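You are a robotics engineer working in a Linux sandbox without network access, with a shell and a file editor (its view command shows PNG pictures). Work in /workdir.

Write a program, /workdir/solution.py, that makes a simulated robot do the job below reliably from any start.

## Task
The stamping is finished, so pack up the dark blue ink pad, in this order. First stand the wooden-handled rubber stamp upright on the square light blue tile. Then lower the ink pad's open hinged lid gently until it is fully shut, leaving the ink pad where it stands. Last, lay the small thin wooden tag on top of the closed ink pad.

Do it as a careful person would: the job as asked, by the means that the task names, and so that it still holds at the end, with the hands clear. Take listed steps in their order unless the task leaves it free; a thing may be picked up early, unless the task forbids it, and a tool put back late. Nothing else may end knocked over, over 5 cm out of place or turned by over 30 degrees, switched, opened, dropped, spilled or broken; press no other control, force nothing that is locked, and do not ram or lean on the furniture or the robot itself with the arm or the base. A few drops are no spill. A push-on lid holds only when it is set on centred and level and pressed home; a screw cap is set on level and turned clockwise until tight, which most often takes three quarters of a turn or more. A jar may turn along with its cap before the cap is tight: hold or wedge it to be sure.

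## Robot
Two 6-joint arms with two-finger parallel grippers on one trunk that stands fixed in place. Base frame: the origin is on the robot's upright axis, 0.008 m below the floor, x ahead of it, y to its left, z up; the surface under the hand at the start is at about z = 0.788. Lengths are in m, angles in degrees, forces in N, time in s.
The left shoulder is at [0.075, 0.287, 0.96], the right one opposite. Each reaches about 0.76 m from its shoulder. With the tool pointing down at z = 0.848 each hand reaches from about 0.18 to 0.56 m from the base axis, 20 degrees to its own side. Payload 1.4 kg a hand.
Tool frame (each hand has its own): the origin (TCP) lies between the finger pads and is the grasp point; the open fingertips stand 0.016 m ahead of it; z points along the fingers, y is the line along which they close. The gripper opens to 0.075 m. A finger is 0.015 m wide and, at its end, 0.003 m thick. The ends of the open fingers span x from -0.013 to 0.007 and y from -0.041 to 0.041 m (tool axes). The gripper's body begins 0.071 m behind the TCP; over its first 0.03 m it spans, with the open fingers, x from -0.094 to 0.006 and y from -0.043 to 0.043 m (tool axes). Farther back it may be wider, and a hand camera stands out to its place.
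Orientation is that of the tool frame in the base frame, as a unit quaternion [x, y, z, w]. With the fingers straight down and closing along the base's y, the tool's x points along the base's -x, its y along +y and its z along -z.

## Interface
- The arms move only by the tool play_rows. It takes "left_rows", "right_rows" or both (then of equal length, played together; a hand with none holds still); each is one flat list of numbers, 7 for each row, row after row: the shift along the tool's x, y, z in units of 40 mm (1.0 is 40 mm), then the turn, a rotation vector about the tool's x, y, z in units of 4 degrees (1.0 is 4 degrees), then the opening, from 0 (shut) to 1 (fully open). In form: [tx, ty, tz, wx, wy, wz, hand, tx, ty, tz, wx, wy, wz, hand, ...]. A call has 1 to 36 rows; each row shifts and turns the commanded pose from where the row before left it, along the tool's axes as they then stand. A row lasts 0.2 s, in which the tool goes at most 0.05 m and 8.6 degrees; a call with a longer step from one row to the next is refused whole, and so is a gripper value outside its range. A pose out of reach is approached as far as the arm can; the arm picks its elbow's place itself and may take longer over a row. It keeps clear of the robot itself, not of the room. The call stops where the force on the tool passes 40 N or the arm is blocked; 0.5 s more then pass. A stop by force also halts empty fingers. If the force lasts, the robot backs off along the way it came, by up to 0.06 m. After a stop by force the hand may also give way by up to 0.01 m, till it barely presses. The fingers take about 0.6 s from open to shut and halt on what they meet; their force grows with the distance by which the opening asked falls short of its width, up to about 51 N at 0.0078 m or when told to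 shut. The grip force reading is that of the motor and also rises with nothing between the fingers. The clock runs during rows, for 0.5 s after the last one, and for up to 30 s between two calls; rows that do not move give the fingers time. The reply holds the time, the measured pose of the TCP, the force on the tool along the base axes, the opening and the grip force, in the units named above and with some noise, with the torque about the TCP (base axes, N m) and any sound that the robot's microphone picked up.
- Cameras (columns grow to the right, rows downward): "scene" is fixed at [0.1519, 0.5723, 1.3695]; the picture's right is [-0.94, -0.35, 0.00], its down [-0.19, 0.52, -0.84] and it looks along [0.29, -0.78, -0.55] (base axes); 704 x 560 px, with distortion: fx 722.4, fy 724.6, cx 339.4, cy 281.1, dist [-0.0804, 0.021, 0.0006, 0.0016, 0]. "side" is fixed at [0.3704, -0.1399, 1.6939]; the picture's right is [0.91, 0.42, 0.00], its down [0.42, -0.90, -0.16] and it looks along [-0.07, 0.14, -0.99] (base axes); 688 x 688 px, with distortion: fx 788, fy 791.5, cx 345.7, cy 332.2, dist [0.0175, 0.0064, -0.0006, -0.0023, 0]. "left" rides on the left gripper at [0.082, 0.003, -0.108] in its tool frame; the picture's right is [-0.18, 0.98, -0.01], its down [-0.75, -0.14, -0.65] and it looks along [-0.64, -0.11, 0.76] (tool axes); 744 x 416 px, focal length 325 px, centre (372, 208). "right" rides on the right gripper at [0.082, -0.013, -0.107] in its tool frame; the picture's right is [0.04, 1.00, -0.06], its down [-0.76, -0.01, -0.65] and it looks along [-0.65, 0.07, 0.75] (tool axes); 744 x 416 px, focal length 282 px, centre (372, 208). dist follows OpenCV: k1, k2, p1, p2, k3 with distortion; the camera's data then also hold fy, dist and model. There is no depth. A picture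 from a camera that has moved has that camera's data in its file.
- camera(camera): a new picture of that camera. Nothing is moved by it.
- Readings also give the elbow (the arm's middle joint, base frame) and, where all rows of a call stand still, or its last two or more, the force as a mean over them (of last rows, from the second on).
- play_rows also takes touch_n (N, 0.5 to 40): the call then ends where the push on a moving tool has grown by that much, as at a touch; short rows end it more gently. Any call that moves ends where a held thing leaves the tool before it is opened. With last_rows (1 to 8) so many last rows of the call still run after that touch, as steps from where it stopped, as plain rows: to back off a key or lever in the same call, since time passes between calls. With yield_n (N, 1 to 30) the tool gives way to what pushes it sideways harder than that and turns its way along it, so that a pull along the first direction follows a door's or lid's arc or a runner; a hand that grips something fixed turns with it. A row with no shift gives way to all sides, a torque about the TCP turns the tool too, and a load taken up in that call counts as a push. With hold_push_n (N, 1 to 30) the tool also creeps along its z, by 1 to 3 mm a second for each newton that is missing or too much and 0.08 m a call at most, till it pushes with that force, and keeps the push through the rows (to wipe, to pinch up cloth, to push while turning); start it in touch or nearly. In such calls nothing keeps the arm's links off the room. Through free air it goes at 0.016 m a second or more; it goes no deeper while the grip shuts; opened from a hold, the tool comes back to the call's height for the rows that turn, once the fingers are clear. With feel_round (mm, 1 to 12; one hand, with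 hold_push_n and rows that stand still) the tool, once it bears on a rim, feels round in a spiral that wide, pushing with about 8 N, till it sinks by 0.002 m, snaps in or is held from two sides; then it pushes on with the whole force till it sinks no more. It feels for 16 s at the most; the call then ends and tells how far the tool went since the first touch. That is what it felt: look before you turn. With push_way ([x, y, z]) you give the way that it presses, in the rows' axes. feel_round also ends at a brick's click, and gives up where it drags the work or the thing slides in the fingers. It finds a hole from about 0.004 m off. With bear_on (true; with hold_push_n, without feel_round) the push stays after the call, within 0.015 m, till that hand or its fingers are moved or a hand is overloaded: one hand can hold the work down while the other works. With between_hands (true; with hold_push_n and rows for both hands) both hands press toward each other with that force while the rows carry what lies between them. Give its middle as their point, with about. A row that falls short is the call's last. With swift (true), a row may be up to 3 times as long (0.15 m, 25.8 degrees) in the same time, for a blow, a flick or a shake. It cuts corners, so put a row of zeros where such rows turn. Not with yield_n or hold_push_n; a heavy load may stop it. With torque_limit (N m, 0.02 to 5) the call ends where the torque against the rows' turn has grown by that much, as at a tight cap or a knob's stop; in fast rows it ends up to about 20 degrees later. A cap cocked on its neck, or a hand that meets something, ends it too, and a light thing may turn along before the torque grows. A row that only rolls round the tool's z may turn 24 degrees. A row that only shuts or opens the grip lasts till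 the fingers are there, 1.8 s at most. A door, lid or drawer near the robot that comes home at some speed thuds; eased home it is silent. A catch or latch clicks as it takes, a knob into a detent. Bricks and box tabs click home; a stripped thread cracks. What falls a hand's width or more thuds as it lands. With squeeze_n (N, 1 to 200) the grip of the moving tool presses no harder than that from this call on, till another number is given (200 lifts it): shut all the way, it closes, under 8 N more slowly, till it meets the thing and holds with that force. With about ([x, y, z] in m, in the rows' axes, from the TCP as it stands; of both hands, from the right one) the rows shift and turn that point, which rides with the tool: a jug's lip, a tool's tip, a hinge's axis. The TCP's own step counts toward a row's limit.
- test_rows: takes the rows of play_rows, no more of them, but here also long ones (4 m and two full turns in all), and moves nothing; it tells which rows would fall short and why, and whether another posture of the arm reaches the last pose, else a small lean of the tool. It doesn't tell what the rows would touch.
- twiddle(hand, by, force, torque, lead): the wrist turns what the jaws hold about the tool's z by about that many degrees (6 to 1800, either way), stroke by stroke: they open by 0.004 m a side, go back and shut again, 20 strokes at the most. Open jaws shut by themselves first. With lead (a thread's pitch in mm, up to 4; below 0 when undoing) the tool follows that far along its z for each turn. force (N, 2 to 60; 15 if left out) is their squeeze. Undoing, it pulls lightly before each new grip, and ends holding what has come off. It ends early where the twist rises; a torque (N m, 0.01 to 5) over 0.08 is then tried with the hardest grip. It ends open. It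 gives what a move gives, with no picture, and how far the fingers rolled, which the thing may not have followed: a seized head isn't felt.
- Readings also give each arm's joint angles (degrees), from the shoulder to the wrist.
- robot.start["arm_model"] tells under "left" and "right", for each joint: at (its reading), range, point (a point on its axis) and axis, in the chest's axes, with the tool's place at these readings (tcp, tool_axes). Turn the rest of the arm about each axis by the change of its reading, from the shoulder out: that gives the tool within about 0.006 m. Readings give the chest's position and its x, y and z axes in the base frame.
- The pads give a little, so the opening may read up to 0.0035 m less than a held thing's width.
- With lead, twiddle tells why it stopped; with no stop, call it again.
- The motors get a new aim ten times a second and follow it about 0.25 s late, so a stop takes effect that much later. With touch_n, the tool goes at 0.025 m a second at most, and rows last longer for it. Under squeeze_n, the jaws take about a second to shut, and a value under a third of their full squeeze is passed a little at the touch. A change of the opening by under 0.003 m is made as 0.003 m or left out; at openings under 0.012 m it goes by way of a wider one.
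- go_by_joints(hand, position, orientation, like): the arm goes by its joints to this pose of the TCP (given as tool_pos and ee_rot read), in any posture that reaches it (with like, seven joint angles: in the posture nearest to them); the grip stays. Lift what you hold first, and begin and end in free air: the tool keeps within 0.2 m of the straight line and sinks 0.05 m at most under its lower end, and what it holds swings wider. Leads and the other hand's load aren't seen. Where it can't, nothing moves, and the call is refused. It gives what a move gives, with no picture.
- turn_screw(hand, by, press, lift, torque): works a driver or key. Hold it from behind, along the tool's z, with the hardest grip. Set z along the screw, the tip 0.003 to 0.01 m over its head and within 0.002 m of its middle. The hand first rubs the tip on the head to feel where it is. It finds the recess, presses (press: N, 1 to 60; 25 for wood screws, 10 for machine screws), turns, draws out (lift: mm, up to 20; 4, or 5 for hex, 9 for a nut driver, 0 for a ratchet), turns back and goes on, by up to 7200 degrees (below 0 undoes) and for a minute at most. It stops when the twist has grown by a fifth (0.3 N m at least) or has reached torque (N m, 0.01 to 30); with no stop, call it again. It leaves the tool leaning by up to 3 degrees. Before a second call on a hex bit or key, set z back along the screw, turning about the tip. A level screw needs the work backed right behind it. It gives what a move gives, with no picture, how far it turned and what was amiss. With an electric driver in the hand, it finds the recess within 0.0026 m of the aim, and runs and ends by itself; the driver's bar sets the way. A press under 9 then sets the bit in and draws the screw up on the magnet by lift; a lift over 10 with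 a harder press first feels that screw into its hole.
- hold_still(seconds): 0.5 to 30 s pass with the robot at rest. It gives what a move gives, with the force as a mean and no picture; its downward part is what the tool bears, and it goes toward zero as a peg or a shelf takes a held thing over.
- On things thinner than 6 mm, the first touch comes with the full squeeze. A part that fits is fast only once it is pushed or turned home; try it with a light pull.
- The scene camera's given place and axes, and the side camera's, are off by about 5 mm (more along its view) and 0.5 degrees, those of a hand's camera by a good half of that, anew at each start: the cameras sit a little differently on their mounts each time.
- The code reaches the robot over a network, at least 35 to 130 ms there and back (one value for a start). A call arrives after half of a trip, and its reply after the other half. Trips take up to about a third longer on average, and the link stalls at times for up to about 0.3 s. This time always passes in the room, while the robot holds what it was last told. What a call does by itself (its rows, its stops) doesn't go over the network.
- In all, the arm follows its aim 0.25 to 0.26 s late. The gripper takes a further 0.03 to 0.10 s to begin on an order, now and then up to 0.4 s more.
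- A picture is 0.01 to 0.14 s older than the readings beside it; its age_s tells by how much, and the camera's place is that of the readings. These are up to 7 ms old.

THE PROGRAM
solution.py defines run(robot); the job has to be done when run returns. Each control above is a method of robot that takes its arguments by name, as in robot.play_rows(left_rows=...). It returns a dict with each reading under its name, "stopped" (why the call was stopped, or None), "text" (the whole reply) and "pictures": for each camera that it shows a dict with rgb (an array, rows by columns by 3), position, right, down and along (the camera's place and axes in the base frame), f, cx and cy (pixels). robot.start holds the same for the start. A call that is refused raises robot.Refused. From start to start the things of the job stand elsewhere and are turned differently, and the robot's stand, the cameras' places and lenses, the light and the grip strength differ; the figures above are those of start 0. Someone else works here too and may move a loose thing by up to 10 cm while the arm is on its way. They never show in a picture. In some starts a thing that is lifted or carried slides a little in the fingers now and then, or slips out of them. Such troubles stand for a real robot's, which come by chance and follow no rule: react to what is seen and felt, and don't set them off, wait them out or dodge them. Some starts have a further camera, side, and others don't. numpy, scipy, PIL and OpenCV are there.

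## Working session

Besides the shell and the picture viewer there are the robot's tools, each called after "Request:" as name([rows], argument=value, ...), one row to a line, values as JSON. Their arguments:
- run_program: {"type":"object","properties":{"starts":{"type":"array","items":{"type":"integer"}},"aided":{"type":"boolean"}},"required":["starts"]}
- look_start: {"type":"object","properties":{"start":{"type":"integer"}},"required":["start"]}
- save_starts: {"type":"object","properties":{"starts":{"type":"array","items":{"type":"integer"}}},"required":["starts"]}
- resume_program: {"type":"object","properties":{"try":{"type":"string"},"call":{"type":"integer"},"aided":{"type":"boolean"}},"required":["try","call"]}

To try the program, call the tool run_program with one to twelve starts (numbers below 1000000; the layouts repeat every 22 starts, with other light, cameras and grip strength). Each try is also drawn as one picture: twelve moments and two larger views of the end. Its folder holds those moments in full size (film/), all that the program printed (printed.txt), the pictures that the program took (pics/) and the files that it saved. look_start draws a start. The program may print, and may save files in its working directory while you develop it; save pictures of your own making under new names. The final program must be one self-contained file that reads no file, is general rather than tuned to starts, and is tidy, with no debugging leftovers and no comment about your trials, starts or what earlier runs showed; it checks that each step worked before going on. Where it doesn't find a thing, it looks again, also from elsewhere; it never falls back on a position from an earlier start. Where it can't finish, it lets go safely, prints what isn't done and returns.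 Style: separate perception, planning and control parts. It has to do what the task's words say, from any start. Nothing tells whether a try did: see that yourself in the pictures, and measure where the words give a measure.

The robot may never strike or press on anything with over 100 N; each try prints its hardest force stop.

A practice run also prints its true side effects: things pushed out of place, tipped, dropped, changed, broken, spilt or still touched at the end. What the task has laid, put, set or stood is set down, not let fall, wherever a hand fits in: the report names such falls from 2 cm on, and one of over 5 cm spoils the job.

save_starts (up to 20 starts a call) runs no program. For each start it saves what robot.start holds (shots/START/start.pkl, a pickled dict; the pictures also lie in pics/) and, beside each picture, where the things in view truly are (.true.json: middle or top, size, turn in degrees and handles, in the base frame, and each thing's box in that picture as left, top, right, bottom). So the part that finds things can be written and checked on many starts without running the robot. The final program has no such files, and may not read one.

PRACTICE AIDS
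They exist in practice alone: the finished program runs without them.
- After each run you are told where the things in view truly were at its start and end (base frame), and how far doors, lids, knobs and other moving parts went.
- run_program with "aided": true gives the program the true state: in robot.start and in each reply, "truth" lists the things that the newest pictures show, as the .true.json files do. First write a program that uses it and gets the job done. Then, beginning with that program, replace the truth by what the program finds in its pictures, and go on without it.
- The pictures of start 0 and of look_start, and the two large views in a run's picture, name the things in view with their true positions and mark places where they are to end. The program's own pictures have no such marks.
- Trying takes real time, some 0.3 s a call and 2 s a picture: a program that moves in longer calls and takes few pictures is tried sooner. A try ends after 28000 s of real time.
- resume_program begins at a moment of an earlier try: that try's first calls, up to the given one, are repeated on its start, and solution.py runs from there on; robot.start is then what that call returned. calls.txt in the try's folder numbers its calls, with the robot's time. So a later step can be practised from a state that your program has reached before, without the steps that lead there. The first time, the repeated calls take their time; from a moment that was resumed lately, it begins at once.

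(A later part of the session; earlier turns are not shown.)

```bash
cd /workdir && ls && wc -l src/*.py && cat build.py ed.py sh.sh && cat src/p0_geom.py src/p0b_chain.py src/p0c_dbg.py
```

```text
build.py
dv.py
e1.py
e2.py
e3.py
e4.py
e5.py
ed.py
fits.pkl
lib.py
mont.py
o1.txt
o2.txt
pics
runs
sh.sh
shots
solution.py
src
start0
t1.py
t2.py
t3.py
t4.py
t5.py
t6.py
t_e.py
t_f.py
t_fing.py
t_fit.py
t_j.py
t_reg.py
t_shape.py
tl.py
v
   89 src/p0_geom.py
  141 src/p0b_chain.py
   10 src/p0c_dbg.py
  205 src/p1_view.py
  290 src/p2_shapes.py
   63 src/p2b_find.py
   86 src/p3_hand.py
   52 src/p4_scene.py
  152 src/p7_arm.py
 1088 total
import glob,sys,re
def source(pat='p*',dbg=True):
    parts=[open(f).read().rstrip()+'\n' for f in sorted(glob.glob(f'/workdir/src/{pat}.py'))]
    s='\n\n'.join(parts)
    if not dbg: s=''.join(l for l in s.splitlines(True) if '#DBG' not in l)
    return s
if __name__=='__main__':
    open('/workdir/lib.py','w').write(source())
    a=sys.argv[1:]
    if a and a[0]=='final': open('/workdir/solution.py','w').write(source(dbg=False))
    elif a: open('/workdir/solution.py','w').write(source()+''.join('\n\n'+open(f).read() for f in a))
def sub(f,a,b,new):
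    f='/workdir/src/'+f;s=open(f).read();i=s.index(a);j=s.index(b,i) if b else len(s);open(f,'w').write(s[:i]+new+s[j:])
def rep(f,a,b):
    f='/workdir/src/'+f;s=open(f).read();assert s.count(a)==1,(s.count(a),a);open(f,'w').write(s.replace(a,b))
#!/bin/bash
d=${1:-$(ls -d /workdir/runs/* | tail -1)}; cat $d/dbg.txt | sed 's/tile \[[^|]*|//; s/tag \[[^|]*|//; s/stamp \[[^|]*|//; s/lid \[[^]]*\]/lid/; s/ lag \[[^]]*\]//; s/\(miss \[[^]]*\]\).*/\1/; s/  */ /g' | awk '/^ t /{printf "\n"} {printf "%s ", $0}'
import cv2
import numpy as np
from scipy.ndimage import distance_transform_edt, gaussian_filter1d
from scipy.spatial import ConvexHull
from scipy.spatial.transform import Rotation

# =============================================================================
# Geometry
# =============================================================================

UP = np.array([0.0, 0.0, 1.0])
HANDS = ("left", "right")


def unit(v):
    return v / np.maximum(np.linalg.norm(v, axis=-1, keepdims=True), 1e-12)


def turn(rotvec):
    """Rotation matrix of a rotation vector in radians."""
    return cv2.Rodrigues(np.asarray(rotvec, float))[0]


def turn_of(matrix):
    return Rotation.from_matrix(matrix).as_rotvec()


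def about(axis, degrees):
    return turn(np.eye(3)["xyz".index(axis)] * np.radians(degrees))


def wrap(degrees, period=360.0):
    return (degrees + period / 2) % period - period / 2


def ramp(x, zero, one):
    return np.clip((x - zero) / (one - zero), 0, 1)


def heading(v):
    return float(np.degrees(np.arctan2(v[1], v[0])))


class Pose:
    """A rigid frame: origin p and axes as the columns of R."""

    def __init__(self, p=(0, 0, 0), R=None):
        self.p = np.array(p, float)
        self.R = np.eye(3) if R is None else np.array(R, float)

    def __matmul__(self, other):
        if isinstance(other, Pose):
            return Pose(self.p + self.R @ other.p, self.R @ other.R)
        return np.asarray(other, float) @ self.R.T + self.p

    def inv(self):
        return Pose(-self.R.T @ self.p, self.R.T)

    def shifted(self, by):
        return Pose(self.p + by, self.R)

    def nudged(self, six):
        """Shifted by six[:3] and turned about its own origin by six[3:]."""
        return Pose(self.p + six[:3], turn(six[3:6]) @ self.R)

    def minus(self, other):
        return np.r_[self.p - other.p, turn_of(self.R @ other.R.T)]


def between(first, last, step=0.03, degrees=7.0):
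    """Poses in even steps along the straight way from first (left out) to last."""
    six = last.minus(first)
    count = int(np.ceil(max(np.linalg.norm(six[:3]) / step, np.degrees(np.linalg.norm(six[3:])) / degrees, 1)))
    return [first.nudged(six * k / count) for k in range(1, count + 1)]


def aimed(yaw, tilt, roll=0.0):
    """Tool axes: fingers down, leant by tilt toward the heading yaw, then rolled about themselves."""
    return about("z", yaw) @ about("y", 180 - tilt) @ about("z", roll)


def robust_fit(misfit, x, scale, trust=1.0, rounds=6):
    """Gauss-Newton steps that discount misfits beyond scale; x counts in units of its prior doubt."""
    for _ in range(rounds):
        r = misfit(x)
        slope = np.column_stack([(misfit(x + e * 1e-3) - r) / 1e-3 for e in np.eye(len(x))])
        weighted = slope.T * (trust / (scale ** 2 + r ** 2))
        x = x - np.linalg.solve(weighted @ slope + np.eye(len(x)), weighted @ r + x)
    return x
def cross(a, b):
    return np.array([a[1] * b[2] - a[2] * b[1], a[2] * b[0] - a[0] * b[2], a[0] * b[1] - a[1] * b[0]])


def angle_about(axis, a, b):
    """Signed angle that turns a onto b, both seen along the axis."""
    return np.arctan2(axis @ cross(a, b), a @ b - (a @ axis) * (b @ axis))


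class Chain:
    """One arm: a yaw joint, three parallel pitch joints, then a wrist of two crossing axes."""

    USED = [0, 1, 3, 4, 5, 6]

    def __init__(self, model, chest):
        self.at = np.radians(model["at"])[self.USED]
        self.range = np.radians(model["range"])[self.USED]
        self.points = chest @ np.array(model["point"])[self.USED]
        self.axes = unit(np.array(model["axis"])[self.USED] @ chest.R.T)
        self.tool = chest @ Pose(model["tcp"], Rotation.from_matrix(np.transpose(model["tool_axes"])).as_matrix())
        self.wrist = self.points[5] + self.axes[5] * ((self.points[4] - self.points[5]) @ self.axes[5])
        self.upper, self.fore = np.diff(self.points[1:4], axis=0)
        self.bones = np.linalg.norm([self.upper, self.fore], axis=1)
        self.straight = self.at[2] - angle_about(self.axes[1], self.upper, self.fore)

    def motions(self, angles):
        total, each = Pose(), []
        for point, axis, change in zip(self.points, self.axes, angles - self.at):
            R = turn(axis * change)
            total = total @ Pose(point - R @ point, R)
            each.append(total)
        return each

    def forward(self, angles):
        return self.motions(angles)[-1] @ self.tool

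    def skeleton(self, angles):
        """Shoulder, elbow, first wrist joint and wrist centre."""
        m = self.motions(angles)
        return np.array([m[1] @ self.points[1], m[2] @ self.points[2], m[3] @ self.points[3], m[5] @ self.wrist])

    def inverse(self, pose):
        """Joint angles for a tool pose, and the length by which the arm could still stretch."""
        yaw_axis, pitch, _, _, bend, roll = self.axes
        motion = pose @ self.tool.inv()
        wrist = motion @ self.wrist - self.points[0]
        yaw = angle_about(yaw_axis, self.wrist - self.points[0], wrist)
        back = turn(-yaw * yaw_axis)
        pointing = back @ motion.R @ roll
        sideways = np.arcsin(np.clip(pitch @ pointing, -1, 1)) - np.arcsin(pitch @ roll)
        sideways *= np.sign(pitch @ cross(bend, roll))
        tilt = angle_about(pitch, roll, pointing)
        spin = angle_about(roll, bend, turn(-sideways * bend) @ turn(-tilt * pitch) @ back @ motion.R @ bend)
        span = back @ wrist + self.points[0] + turn(tilt * pitch) @ (self.points[3] - self.wrist) - self.points[1]
        stretch = self.bones.sum() - np.linalg.norm(span)
        elbow, ahead = self.triangle(stretch)
        elbow += self.straight - self.at[2]
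        shoulder = angle_about(pitch, self.upper, span) - ahead
        return self.at + [yaw, shoulder, elbow, tilt - shoulder - elbow, sideways, spin], stretch

    def triangle(self, stretch):
        """The elbow's bend and the angle from the upper arm to the wrist, with this stretch left."""
        a, b = self.bones
        elbow = np.arccos(np.clip(((a + b - stretch) ** 2 - a * a - b * b) / (2 * a * b), -1, 1))
        return elbow, np.arctan2(b * np.sin(elbow), a + b * np.cos(elbow))

    def stretch(self, angles):
        a, b = self.bones
        return a + b - np.sqrt(a * a + b * b + 2 * a * b * np.cos(angles[2] - self.straight))

    def restretched(self, angles, stretch):
        """The angles with the wrist drawn along its line to the shoulder till this stretch is left."""
        elbow, ahead = np.subtract(self.triangle(stretch), self.triangle(self.stretch(angles)))
        return angles + [0, -ahead, elbow, ahead - elbow, 0, 0]

    def outward(self, angles):
        """The direction from the shoulder to the wrist."""
        yaw, shoulder = (angles - self.at)[:2]
        return turn(self.axes[0] * yaw) @ turn(self.axes[1] * (shoulder + self.triangle(self.stretch(angles))[1])) @ unit(self.upper)

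    def torques(self, angles, point, force):
        """Joint torques with which a point of the hand pushes with this force."""
        return np.array([(m.R @ axis) @ cross(point - m @ on_axis, force)
                         for m, axis, on_axis in zip(self.motions(angles), self.axes, self.points)])

    def within(self, angles):
        """The angles kept off the joints' ends and off the stretched elbow."""
        if self.stretch(angles) < 0.0006:
            angles = self.restretched(angles, 0.0006)
        return np.clip(angles, self.range[:, 0] + 0.005, self.range[:, 1] - 0.005)

    def room(self, angles):
        """Room to the nearest joint limit as a length: a degree counts as 1.5 mm."""
        return np.degrees(np.minimum(angles - self.range[:, 0], self.range[:, 1] - angles).min()) * 0.0015


class ReadingError:
    """Kalman filter for where the tool truly is: joint offsets, a tool shift and a nudge in the room.

    The nudge's outward part belongs to the arm, and so it fades as the elbow straightens.
    """

    FADE = 0.002

    def __init__(self, chain):
        self.chain = chain
        self.x = np.zeros(16)
        self.spread = np.diag(np.r_[np.radians((0.7, 0.5, 0.7, 3, 3, 3)), [0.002] * 3, [0.01] * 3, [0.004] * 4] ** 2)
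        self.last = chain.at

    def true(self, angles, x=None):
        x = self.x if x is None else x
        shift, read = x[9:12] @ self.chain.outward(angles) + x[15], self.chain.stretch(angles)
        half = (read - shift - self.FADE) / 2
        stretch = half + np.sqrt(half ** 2 + read * self.FADE)
        pose = (self.chain.forward(angles + x[:6]) @ Pose(x[6:9])).nudged(x[9:15])
        return pose.shifted(self.chain.outward(angles) * (read - stretch - shift))

    def angles(self, pose):
        """Joint readings at which the tool truly has this pose, and the room left to the arm's limits (m)."""
        x = self.x
        angles, stretch = self.chain.inverse(pose.nudged(-x[9:15]) @ Pose(-x[6:9]))
        shift = x[9:12] @ self.chain.outward(angles) + x[15]
        angles = angles - x[:6]
        stretch = (self.chain.stretch(angles) if stretch > 0.001 else stretch) - shift
        read = stretch + shift * max(stretch, 0) / (max(stretch, 0) + self.FADE)
        angles = self.chain.restretched(angles, read)
        return angles, min(stretch, max(read, stretch + shift) + 0.003, self.chain.room(angles))

    def learn(self, angles, seen):
        moved = min(1.0, 0.3 + np.abs(angles - self.last).max() / 0.3)
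        wander = 0.003 if min(self.chain.stretch(angles), self.chain.stretch(self.last)) < 0.02 else 0.0012
        self.spread[9:15, 9:15] += np.diag(np.repeat((wander, 0.003), 3) ** 2) * moved
        self.last = angles
        prior = self.x
        for _ in range(2):
            expected = self.true(angles)
            slope = np.column_stack([self.true(angles, self.x + e * 1e-4).minus(expected) / 1e-4 for e in np.eye(16)])
            gain = self.spread @ slope.T @ np.linalg.inv(slope @ self.spread @ slope.T + np.diag(np.repeat((0.0004, 0.002), 3) ** 2))
            self.x = prior + gain @ (seen.minus(expected) + slope @ (self.x - prior))
        self.spread -= gain @ slope @ self.spread
np.set_printoptions(precision=1, suppress=True, linewidth=220)  #DBG
def dbg(*a):  #DBG
    with open('dbg.txt', 'a') as f: print(*a, file=f)  #DBG
NCALL = [0]  #DBG
def dbg_move(arm, n, options):  #DBG
    r = arm.reply  #DBG
    ex = [l[:150] for l in r['text'].split('\n') if not l.startswith(('t:', 'left_', 'right_', 'left joints', 'right joints', 'chest'))]  #DBG
    dbg(' t', r['t'], arm.side[0], n, arm.pose.p * 1e3, 'lag', np.degrees(arm.chain.inverse(arm.command)[0] - arm.angles), 'F', arm.value('force'), 'gap %.1f' % (arm.gap * 1e3), options or '', *ex)  #DBG
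def dbg_truth(r):  #DBG
    dbg('  TRUE', *['%s %s %s|' % (t['name'].split()[-1], t['centre'], (t.get('yaw'), t.get('tilt')) if 'now' not in t else t['now']) for t in r.get('truth', []) if t['name'] in ('rubber stamp', 'ink pad', 'ink pad lid', 'wooden tag', 'drip tile')])  #DBG
```

```bash
cd /workdir && cat src/p1_view.py src/p2_shapes.py
```

```text
# =============================================================================
# Perception: cameras and the table top
# =============================================================================

WORK_AREA = np.array([(0.18, -0.48), (0.95, 0.48)])


class View:
    """One picture with its lens and the best known pose of its camera."""

    def __init__(self, name, picture):
        self.name = name
        self.rgb = np.ascontiguousarray(picture["rgb"], dtype=np.uint8)
        axes = np.column_stack([picture[k] for k in ("right", "down", "along")])
        self.given = Pose(picture["position"], Rotation.from_matrix(axes).as_matrix())
        self.pose = self.given
        self.pivot = self.given.p
        self.matches = None
        self.focal = np.array([picture["f"], picture.get("fy", picture["f"])], float)
        self.centre = np.array([picture["cx"], picture["cy"]], float) - 0.5
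        self.dist = np.array(picture.get("dist", np.zeros(5)), float)
        self.free = np.ones(self.rgb.shape[:2], np.uint8)
        self.smooth = cv2.GaussianBlur(self.rgb.astype(np.float32), (0, 0), 0.7)
        self.white = np.zeros(3, np.float32)

    def distort(self, n):
        if not self.dist.any():
            return n
        k1, k2, p1, p2, k3 = self.dist
        x, y = n[..., 0], n[..., 1]
        r2 = np.minimum(x * x + y * y, 1.0)
        radial = 1 + r2 * (k1 + r2 * (k2 + r2 * k3))
        return np.stack([x * radial + 2 * p1 * x * y + p2 * (r2 + 2 * x * x),
                         y * radial + p1 * (r2 + 2 * y * y) + 2 * p2 * x * y], -1)

    def project(self, points, pose=None):
        pose = pose or self.pose
        c = (np.asarray(points) - pose.p) @ pose.R
        n = c[..., :2] / np.maximum(c[..., 2:], 1e-4)
        return self.distort(n) * self.focal + self.centre

    def normalised(self, pixels):
        seen = (np.asarray(pixels, float) - self.centre) / self.focal
        n = seen
        for _ in range(5 if self.dist.any() else 0):
            n = n + seen - self.distort(n)
        return n

    def rays(self, pixels, pose=None):
        n = self.normalised(pixels)
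        return unit(np.concatenate([n, np.ones_like(n[..., :1])], -1)) @ (pose or self.pose).R.T

    def on_level(self, pixels, z, pose=None):
        """Where the pixels' rays meet the level plane at height z."""
        pose = pose or self.pose
        d = self.rays(pixels, pose)
        return pose.p + d * ((z - pose.p[2]) / np.minimum(d[..., 2:], -1e-3))

    def shows(self, pixels, margin=1):
        """Which pixels lie in the picture and not on the camera's own hand."""
        h, w = self.free.shape
        u, v = pixels[..., 0], pixels[..., 1]
        inside = (u >= margin) & (u <= w - 1 - margin) & (v >= margin) & (v <= h - 1 - margin)
        rows = np.clip(np.round(v), 0, h - 1).astype(int)
        cols = np.clip(np.round(u), 0, w - 1).astype(int)
        return inside & (self.free[rows, cols] > 0)

    def colours(self, pixels):
        at = np.clip(pixels, -1e4, 1e4).astype(np.float32)
        flat = at.reshape(at.shape[0], -1, 2)
        got = cv2.remap(self.smooth, flat, None, cv2.INTER_LINEAR, borderMode=cv2.BORDER_REPLICATE)
        return got.reshape(at.shape[:-1] + (3,))

    def balance(self, z):
        """Take the brighter half of what lies on the table's level as white."""
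        pixels = self.project(level_grid(*WORK_AREA, z, 0.008)).reshape(-1, 2)
        pixels = pixels[self.shows(pixels)]
        rgb = self.colours(pixels) if len(pixels) > 50 else self.smooth[::8, ::8].reshape(-1, 3)
        self.white = np.log(np.median(rgb[rgb.sum(1) >= np.median(rgb.sum(1))], 0) + 12)

    def tints(self, pixels):
        """How much bluer, greener and lighter than the table these pixels are."""
        red, green, blue = np.moveaxis(np.log(self.colours(pixels) + 12) - self.white, -1, 0)
        return blue - red, green - (red + blue) / 2, (red + green + blue) / 3


def level_grid(low, high, z, cell):
    x, y = np.meshgrid(np.arange(low[0], high[0], cell), np.arange(low[1], high[1], cell))
    return np.dstack([x, y, np.full_like(x, z)])


def grain(view, grid, blur):
    """The table's pattern as seen from above, free of shading, and where it is valid."""
    pixels = view.project(grid)
    rgb = view.colours(pixels)
    to_camera = view.pose.p - grid
    distance = np.linalg.norm(to_camera, axis=-1)
    footprint = distance ** 2 / np.maximum(to_camera[..., 2], 1e-3) / view.focal[0]
    valid = view.shows(pixels) & (footprint < 0.005) & (rgb[..., 2] < 1.3 * rgb[..., 0] + 8)
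    valid = cv2.erode(valid.astype(np.uint8), np.ones((3, 3), np.uint8)).astype(np.float32)
    grey = np.log(rgb.mean(-1) + 10)

    def mean(image, sigma):
        return cv2.GaussianBlur(image * valid, (0, 0), sigma) / (cv2.GaussianBlur(valid, (0, 0), sigma) + 1e-4)

    detail = mean(grey, blur) - mean(grey, 4 * blur)
    return detail / np.sqrt(mean(detail ** 2, 5 * blur) + 2e-5) * valid, valid


def known_grain(references, grid, blur):
    """The table's pattern from the first of the references that shows each spot."""
    pattern, covered = grain(references[0], grid, blur)
    for view in references[1:]:
        more, valid = grain(view, grid, blur)
        pattern, covered = pattern + more * (1 - covered), np.maximum(covered, valid)
    return pattern, covered


def peak_offset(left, middle, right):
    return 0.5 * (left - right) / np.minimum(left - 2 * middle + right, -1e-9)


def match_table(references, view, z, cell, search, span):
    """Spots of the table top and the pixels of the view that show them."""
    ahead = unit(view.pose.R[:2, 2]) * span * 0.6
    middle = view.pose.p[:2] + ahead if view.name in HANDS else view.on_level(view.centre, z)[:2]
    grid = level_grid(middle - span, middle + span, z, cell)
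    known, known_valid = known_grain(references, grid, 1.1)
    seen, seen_valid = grain(view, grid, 1.1)
    half, reach = 12, int(search / cell)
    box = (2 * half + 1,) * 2
    usable = (cv2.blur(seen_valid, box) > 0.85) & (cv2.blur(known_valid, box) > 0.6)
    stride = int(max(7, np.sqrt(usable.sum() / 350)))
    known = np.pad(known, reach)
    here, there = [], []
    for r in range(half, seen.shape[0] - half, stride):
        for c in range(half, seen.shape[1] - half, stride):
            if not usable[r, c]:
                continue
            window = known[r - half:r + half + 1 + 2 * reach, c - half:c + half + 1 + 2 * reach]
            score = cv2.matchTemplate(window, seen[r - half:r + half + 1, c - half:c + half + 1], cv2.TM_CCOEFF_NORMED)
            _, best, _, (i, j) = cv2.minMaxLoc(score)
            if 0.5 < best < 0.999 and 0 < i < 2 * reach and 0 < j < 2 * reach:
                shift = (i + peak_offset(*score[j, i - 1:i + 2]) - reach, j + peak_offset(*score[j - 1:j + 2, i]) - reach, 0)
                here.append(grid[r, c])
                there.append(grid[r, c] + np.array(shift) * cell)
    return np.reshape(there, (-1, 3)), view.project(np.reshape(here, (-1, 3)))


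def agreeing(view, spots, pixels, tolerance):
    """The largest set of matches that one plane explains."""
    if len(spots) < 10:
        return np.zeros(len(spots), bool)
    ideal = view.normalised(pixels) * view.focal
    _, mask = cv2.findHomography(spots[:, :2] * 1000, ideal, cv2.RANSAC, tolerance, maxIters=5000, confidence=0.999)
    return np.zeros(len(spots), bool) if mask is None else mask.ravel() > 0


def register(references, view, z, doubt):
    """Set view.pose so that the table's pattern lies as in the references; gives the matches or None."""
    guess = view.pose
    span = float(np.clip(0.12 + 0.9 * (guess.p[2] - z), 0.2, 0.36))
    doubts = np.repeat(doubt, 3)
    matches = None
    for cell, search, tolerance in ((0.002, 0.012 + 0.6 * doubt[1], 5.0), (0.0013, 0.012, 2.0), (0.001, 0.004, 1.2)):
        spots, pixels = match_table(references, view, z, cell, search, span)
        keep = agreeing(view, spots, pixels, tolerance)
        if keep.sum() < 12:
            matches = None
            continue

        def misfit(x):
            return (view.project(spots[keep], guess.nudged(x * doubts)) - pixels[keep]).ravel()

        x = robust_fit(misfit, view.pose.minus(guess) / doubts, 50.0, 2500.0, 3)
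        x = robust_fit(misfit, x, tolerance / 2, 1.0, 3)
        view.pose = guess.nudged(x * doubts)
        close = np.median(np.abs(misfit(x))) < 0.6 and keep.sum() >= 20 and np.abs(x).max() < 5
        matches = (spots[keep], pixels[keep]) if close else None
        view.dbg = getattr(view,'dbg',[]) + [(len(keep), int(keep.sum()), round(float(np.median(np.abs(misfit(x)))),2))]  #DBG
    if matches is None:
        view.pose = guess
    return matches


def level_world(reference, views, z):
    """Adjust the table's height and all cameras together; each view holds its matches and pivot."""
    everyone = [reference] + views
    doubts = np.concatenate([np.repeat((0.005, 0.06) if v.name in HANDS else (0.006, 0.009), 3) for v in everyone])
    frames = [Pose(v.pivot) for v in everyone]
    known = [reference.project(v.matches[0]) for v in views]

    def poses(x):
        return [f.nudged(x[6 * i:6 * i + 6]) @ f.inv() @ v.given for i, (v, f) in enumerate(zip(everyone, frames))]

    def misfit(x):
        first, *rest = poses(x[:-1] * doubts)
        return np.concatenate([(v.project(reference.on_level(pixels, z + x[-1] * 0.012, first), pose) - v.matches[1]).ravel()
                               for v, pose, pixels in zip(views, rest, known)])

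    x = np.concatenate([(v.pose @ v.given.inv() @ f).minus(f) for v, f in zip(everyone, frames)]) / doubts
    x = robust_fit(misfit, robust_fit(misfit, np.r_[x, 0], 5.0, 100.0, 4), 0.5, 1.0, 4)
    for v, pose in zip(everyone, poses(x[:-1] * doubts)):
        v.pose = pose
    return float(z + x[-1] * 0.012)
# =============================================================================
# Perception: shapes of the things and fitting them to outlines
# =============================================================================

BLUE, WOOD = 1, -1


class Solid:
    """A convex piece of a thing, in the frame of its link."""

    def __init__(self, points, link=0):
        hull = ConvexHull(points)
        self.points = np.asarray(points, float)[hull.vertices]
        self.faces = np.unique(hull.equations.round(6), axis=0)
        self.link = link

    def entry(self, origin, directions, margin):
        """How far along each ray it enters the solid; inf where it misses."""
        slope = directions @ self.faces[:, :3].T
        gap = margin - (self.faces[:, :3] @ origin + self.faces[:, 3])
        t = gap / np.where(np.abs(slope) < 1e-9, 1e-9, slope)
        enter = np.where(slope < 0, t, -np.inf).max(1)
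        leave = np.where(slope >= 0, t, np.inf).min(1)
        return np.where((enter < leave) & (leave > 0), enter, np.inf)


def ring(length, width, z, radius=0.0, x=0.0):
    """Corners of a level rectangle, rounded by radius."""
    arcs = np.radians(np.linspace(0, 90, 4 if radius else 1))
    return [(x + sx * (length / 2 - radius + radius * np.cos(a)), sy * (width / 2 - radius + radius * np.sin(a)), z)
            for sx in (-1, 1) for sy in (-1, 1) for a in arcs]


def slab(length, width, low, high):
    return Solid(ring(length, width, low) + ring(length, width, high))


def turned(profile):
    arcs = np.radians(np.arange(0, 360, 22.5))
    return Solid([(r * np.cos(a), r * np.sin(a), z) for r, z in profile for a in arcs])


class Thing:
    """A thing's state: foot x, y, z, yaw, two leans, size factor and lid angle (radians)."""

    X, Y, Z, YAW, ROLL, PITCH, SIZE, LID = range(8)
    RESTING = (0.03, 0.03, 0, 0.5, 0, 0, 0.02, 0)

    def __init__(self, foot, yaw=0.0, size=1.0, lid=0.0, lean=(0.0, 0.0)):
        self.state = np.r_[foot, np.radians([yaw, *lean]), size, np.radians(lid)]
        self.support = self.colour = 0.0

    @property
    def foot(self):
        return self.state[:3].copy()

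    @property
    def yaw(self):
        return float(np.degrees(self.state[self.YAW]))

    @property
    def size(self):
        return float(self.state[self.SIZE])

    @property
    def pose(self):
        return self.links(self.state)[0]

    def copy(self):
        twin = type(self)(self.foot)
        twin.state, twin.support = self.state.copy(), self.support
        return twin

    def put(self, pose):
        self.state[:3] = pose.p
        self.state[3:6] = Rotation.from_matrix(pose.R).as_euler("ZXY")
        return self

    def links(self, state):
        return [Pose(state[:3], turn((0, 0, state[3])) @ turn((state[4], 0, 0)) @ turn((0, state[5], 0)))]

    def placed(self, points, link, state=None):
        state = self.state if state is None else state
        frames = self.links(state)
        if np.isscalar(link):
            return frames[link] @ (points * state[self.SIZE])
        return np.choose(link[:, None], [f @ (points * state[self.SIZE]) for f in frames])

    @property
    def middle(self):
        corners = np.vstack(self.corners())
        return (corners.min(0) + corners.max(0)) / 2

    @property
    def lean(self):
        return float(np.degrees(np.arccos(np.clip(self.pose.R[2, 2], -1, 1))))

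    def covers(self, point, length, width):
        """Whether the point lies over a rectangle of this size round the thing's foot."""
        return bool((np.abs(self.pose.inv() @ point)[:2] < np.array([length, width]) * self.size / 2).all())

    @staticmethod
    def likeness(blue, green, light):
        """0 to 1: how much a colour is like the thing's; wood unless a kind says otherwise."""
        return ramp(1.5 * green - blue, 0.12, 0.32) * ramp(green, -0.14, -0.06) * ramp(green, 0.36, 0.26)

    def corners(self):
        return [self.placed(s.points, s.link) for s in self.solids]

    def entry(self, origin, directions, margin=0.0, skip=None):
        frames = self.links(self.state)
        nearest = np.full(len(directions), np.inf)
        for solid in self.solids:
            if solid is not skip:
                f = frames[solid.link]
                nearest = np.minimum(nearest, solid.entry((f.inv() @ origin) / self.size, directions @ f.R / self.size, margin))
        return nearest


class Tag(Thing):
    name, hue = "tag", WOOD
    LENGTH, WIDTH, THICK = 0.080, 0.050, 0.003
    solids = [slab(LENGTH, WIDTH, 0.001, THICK)]
    LEVELS, SPREAD = ((THICK,), (0.018,)), 0.016

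    @classmethod
    def postures(cls):
        return [cls((0, 0, 0), yaw) for yaw in range(0, 180, 15)]


class Tile(Thing):
    name, hue = "tile", BLUE
    SIDE, THICK = 0.072, 0.0058
    RESTING = (0.03, 0.03, 0, 0.5, 0, 0, 0.05, 0)
    solids = [slab(SIDE, SIDE, 0.0005, THICK)]
    LEVELS, SPREAD = ((THICK,),), 0.02

    @classmethod
    def postures(cls):
        return [cls((0, 0, 0), yaw) for yaw in range(0, 90, 15)]

    @staticmethod
    def likeness(blue, green, light):
        return ramp(blue, 0.06, 0.26) * ramp(green, -0.11, -0.06) * ramp(light, -0.8, -0.5)


class Stamp(Thing):
    """Its block is long along y."""

    name, hue = "stamp", WOOD
    LENGTH, WIDTH, BLOCK, KNOB, KNOB_RADIUS, HEIGHT = 0.058, 0.0255, 0.0175, 0.0555, 0.0134, 0.069
    solids = [slab(WIDTH, LENGTH, 0.004, BLOCK),
              turned([(0.0068, BLOCK), (0.0068, 0.038)]),
              turned([(0.0068, 0.038), (0.0128, 0.051), (0.0134, 0.056), (0.0115, 0.062), (0.009, 0.0665), (0.003, HEIGHT)])]
    LEVELS, SPREAD = ((0.018, 0.03, 0.045, 0.06, 0.066), (0.012, 0.022)), 0.008

    @classmethod
    def postures(cls):
        """Upright, or lying on its block's long side."""
        return ([cls((0, 0, 0), yaw) for yaw in range(0, 180, 20)]
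                + [cls((0, 0, cls.WIDTH / 2), yaw, lean=(0, 90)) for yaw in range(0, 360, 20)])


class Pad(Thing):
    """Its x points to the hinge; the lid's frame lies on the hinge, level when shut."""

    name, hue = "ink pad", BLUE
    DEPTH, WIDTH, FELT, TOP = 0.070, 0.109, 0.0137, 0.0157
    HINGE = np.array([0.0366, 0.0, 0.008])
    LID_LENGTH, LID_DEPTH = 0.0716, 0.0077
    RESTING = (0.03, 0.03, 0, 0.5, 0, 0, 0.02, 1.0)
    solids = [slab(DEPTH, WIDTH, 0.0, 0.0078), slab(0.063, 0.101, 0.007, FELT),
              Solid(ring(DEPTH, WIDTH, 0.0003, 0.0096, -HINGE[0]) + ring(DEPTH, WIDTH, 0.0057, 0.0096, -HINGE[0])
                    + ring(DEPTH - 0.004, WIDTH - 0.004, LID_DEPTH, 0.0076, -HINGE[0]), link=1)]
    LEVELS, SPREAD = ((0.008,),), 0.03

    @classmethod
    def postures(cls):
        return [cls((0, 0, 0), yaw, lid=lid) for lid in (2, 90, 180) for yaw in range(-75, 76, 15)]

    @staticmethod
    def likeness(blue, green, light):
        return ramp(blue, 0.15, 0.35) * ramp(green, -0.02, -0.08)

    @property
    def lid(self):
        return float(np.degrees(self.state[self.LID]))

    def links(self, state):
        base = super().links(state)[0]
        return [base, base @ Pose(self.HINGE * state[self.SIZE], turn((0, state[self.LID], 0)))]

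    def lid_frame(self, degrees):
        return self.pose @ Pose(self.HINGE * self.size, about("y", degrees))


def outline(thing, view, others=(), spacing=3.0):
    """Points of the thing's visible outline: in link frames, their links, pixels and outward normals."""
    found = []
    for solid, corners in zip(thing.solids, thing.corners()):
        if ((corners - view.pose.p) @ view.pose.R[:, 2]).min() < 0.01:
            continue
        flat = view.project(corners)
        first = cv2.convexHull(flat.astype(np.float32), returnPoints=False).ravel()
        second = np.roll(first, -1)
        sides = flat[second] - flat[first]
        ends = np.r_[0, np.cumsum(np.linalg.norm(sides, axis=1))]
        along = np.arange(spacing / 2, ends[-1], max(spacing, ends[-1] / 160))
        side = np.searchsorted(ends, along) - 1
        share = ((along - ends[side]) / np.diff(ends)[side])[:, None]
        local = solid.points[first[side]] * (1 - share) + solid.points[second[side]] * share
        world = thing.placed(local, solid.link)
        pixels = view.project(world)
        normals = unit(sides[side] @ np.array([[0, -1], [1, 0]]))
        normals *= np.sign(((pixels - flat.mean(0)) * normals).sum(1))[:, None]
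        rays = world - view.pose.p
        keep = view.shows(pixels, 4) & np.isinf(thing.entry(view.pose.p, rays, 0.0005, solid))
        for other in others:
            entry = other.entry(view.pose.p, rays, 0.001)
            keep &= np.isinf(entry) if other.hue == thing.hue else entry > 0.985
        found.append((local[keep], np.full(keep.sum(), solid.link), pixels[keep], normals[keep]))
    if not found:
        return np.zeros((0, 3)), np.zeros(0, int), np.zeros((0, 2)), np.zeros((0, 2))
    return [np.concatenate(part) for part in zip(*found)]


def blueness(rgb):
    return np.log((rgb[..., 2] + 12) / (rgb[..., 0] + 12))


def find_edges(view, pixels, normals, reach, feature, least, off_robot=True):
    """Offsets along the normals at which the feature falls off, and which of them are clear."""
    step, side = 0.5, 7
    offsets = np.arange(-np.ceil(reach) - side * step, np.ceil(reach) + side * step + 0.01, step)
    probes = pixels[:, None] + normals[:, None] * offsets[None, :, None]
    across = normals[:, None, ::-1] * [1, -1]
    rgb = sum(view.colours(probes + across * k) for k in (-1, 0, 1)) / 3
    total = np.cumsum(feature(rgb), 1)
    drop = (2 * total[:, side:-side] - total[:, :-2 * side] - total[:, 2 * side:]) / side
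    if off_robot:
        drop *= view.shows(probes[:, side:-side], 3)
    best = np.argmax(drop * (1 - 0.3 * (offsets[side:-side] / np.ceil(reach)) ** 2), 1)
    rows = np.arange(len(pixels))
    clear = drop[rows, best] > least
    best += side
    contrast = unit(rgb[rows, best - 5] - rgb[rows, best + 5])
    slope = -gaussian_filter1d((rgb * contrast[:, None]).sum(-1), 1.0, axis=1, order=1)
    near = np.abs(np.arange(len(offsets))[None] - best[:, None]) <= 3
    best = np.argmax(np.where(near, slope, -np.inf), 1)
    fine = np.clip(peak_offset(slope[rows, best - 1], slope[rows, best], slope[rows, best + 1]), -1, 1)
    return offsets[best] + fine * step, clear


def fit_outline(thing, views, others=(), freedom=None, reaches=(0.012, 0.008, 0.005, 0.003, 0.002)):
    """A copy of the thing moved onto its edges in the views; support is the share of outline that fits."""
    thing = thing.copy()
    thing.support = 0.0
    doubt = np.array(thing.RESTING if freedom is None else freedom, float)
    loose = np.flatnonzero(doubt)
    guess = thing.state.copy()

    def state_of(x):
        state = guess.copy()
        state[loose] += x * doubt[loose]
        return state

    for reach in reaches:
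        edges, expected = [], 0
        for view in views:
            local, link, pixels, normals = outline(thing, view, others)
            if len(pixels) < 6:
                continue
            pixel_reach = np.clip(reach * view.focal[0] / np.linalg.norm(thing.foot - view.pose.p), 2.5, 40)
            offset, clear = find_edges(view, pixels, normals, pixel_reach, lambda rgb: thing.hue * blueness(rgb), 0.05)
            edges.append((view, local[clear], link[clear], (pixels + normals * offset[:, None])[clear], normals[clear]))
            expected += len(pixels)
        if sum(len(e[1]) for e in edges) < 12:
            thing.support = 0.0
            return thing

        def misfit(x):
            state = state_of(x)
            return np.concatenate([((v.project(thing.placed(local, link, state)) - target) * normals).sum(1)
                                   for v, local, link, target, normals in edges])

        x = robust_fit(misfit, (thing.state - guess)[loose] / doubt[loose], max(0.7, reach * 250), 0.3, 4)
        thing.state = state_of(x)
        thing.support = float((np.abs(misfit(x)) < 1.5).sum() / expected)
        thing.res = misfit(x)  #DBG
    return thing
```

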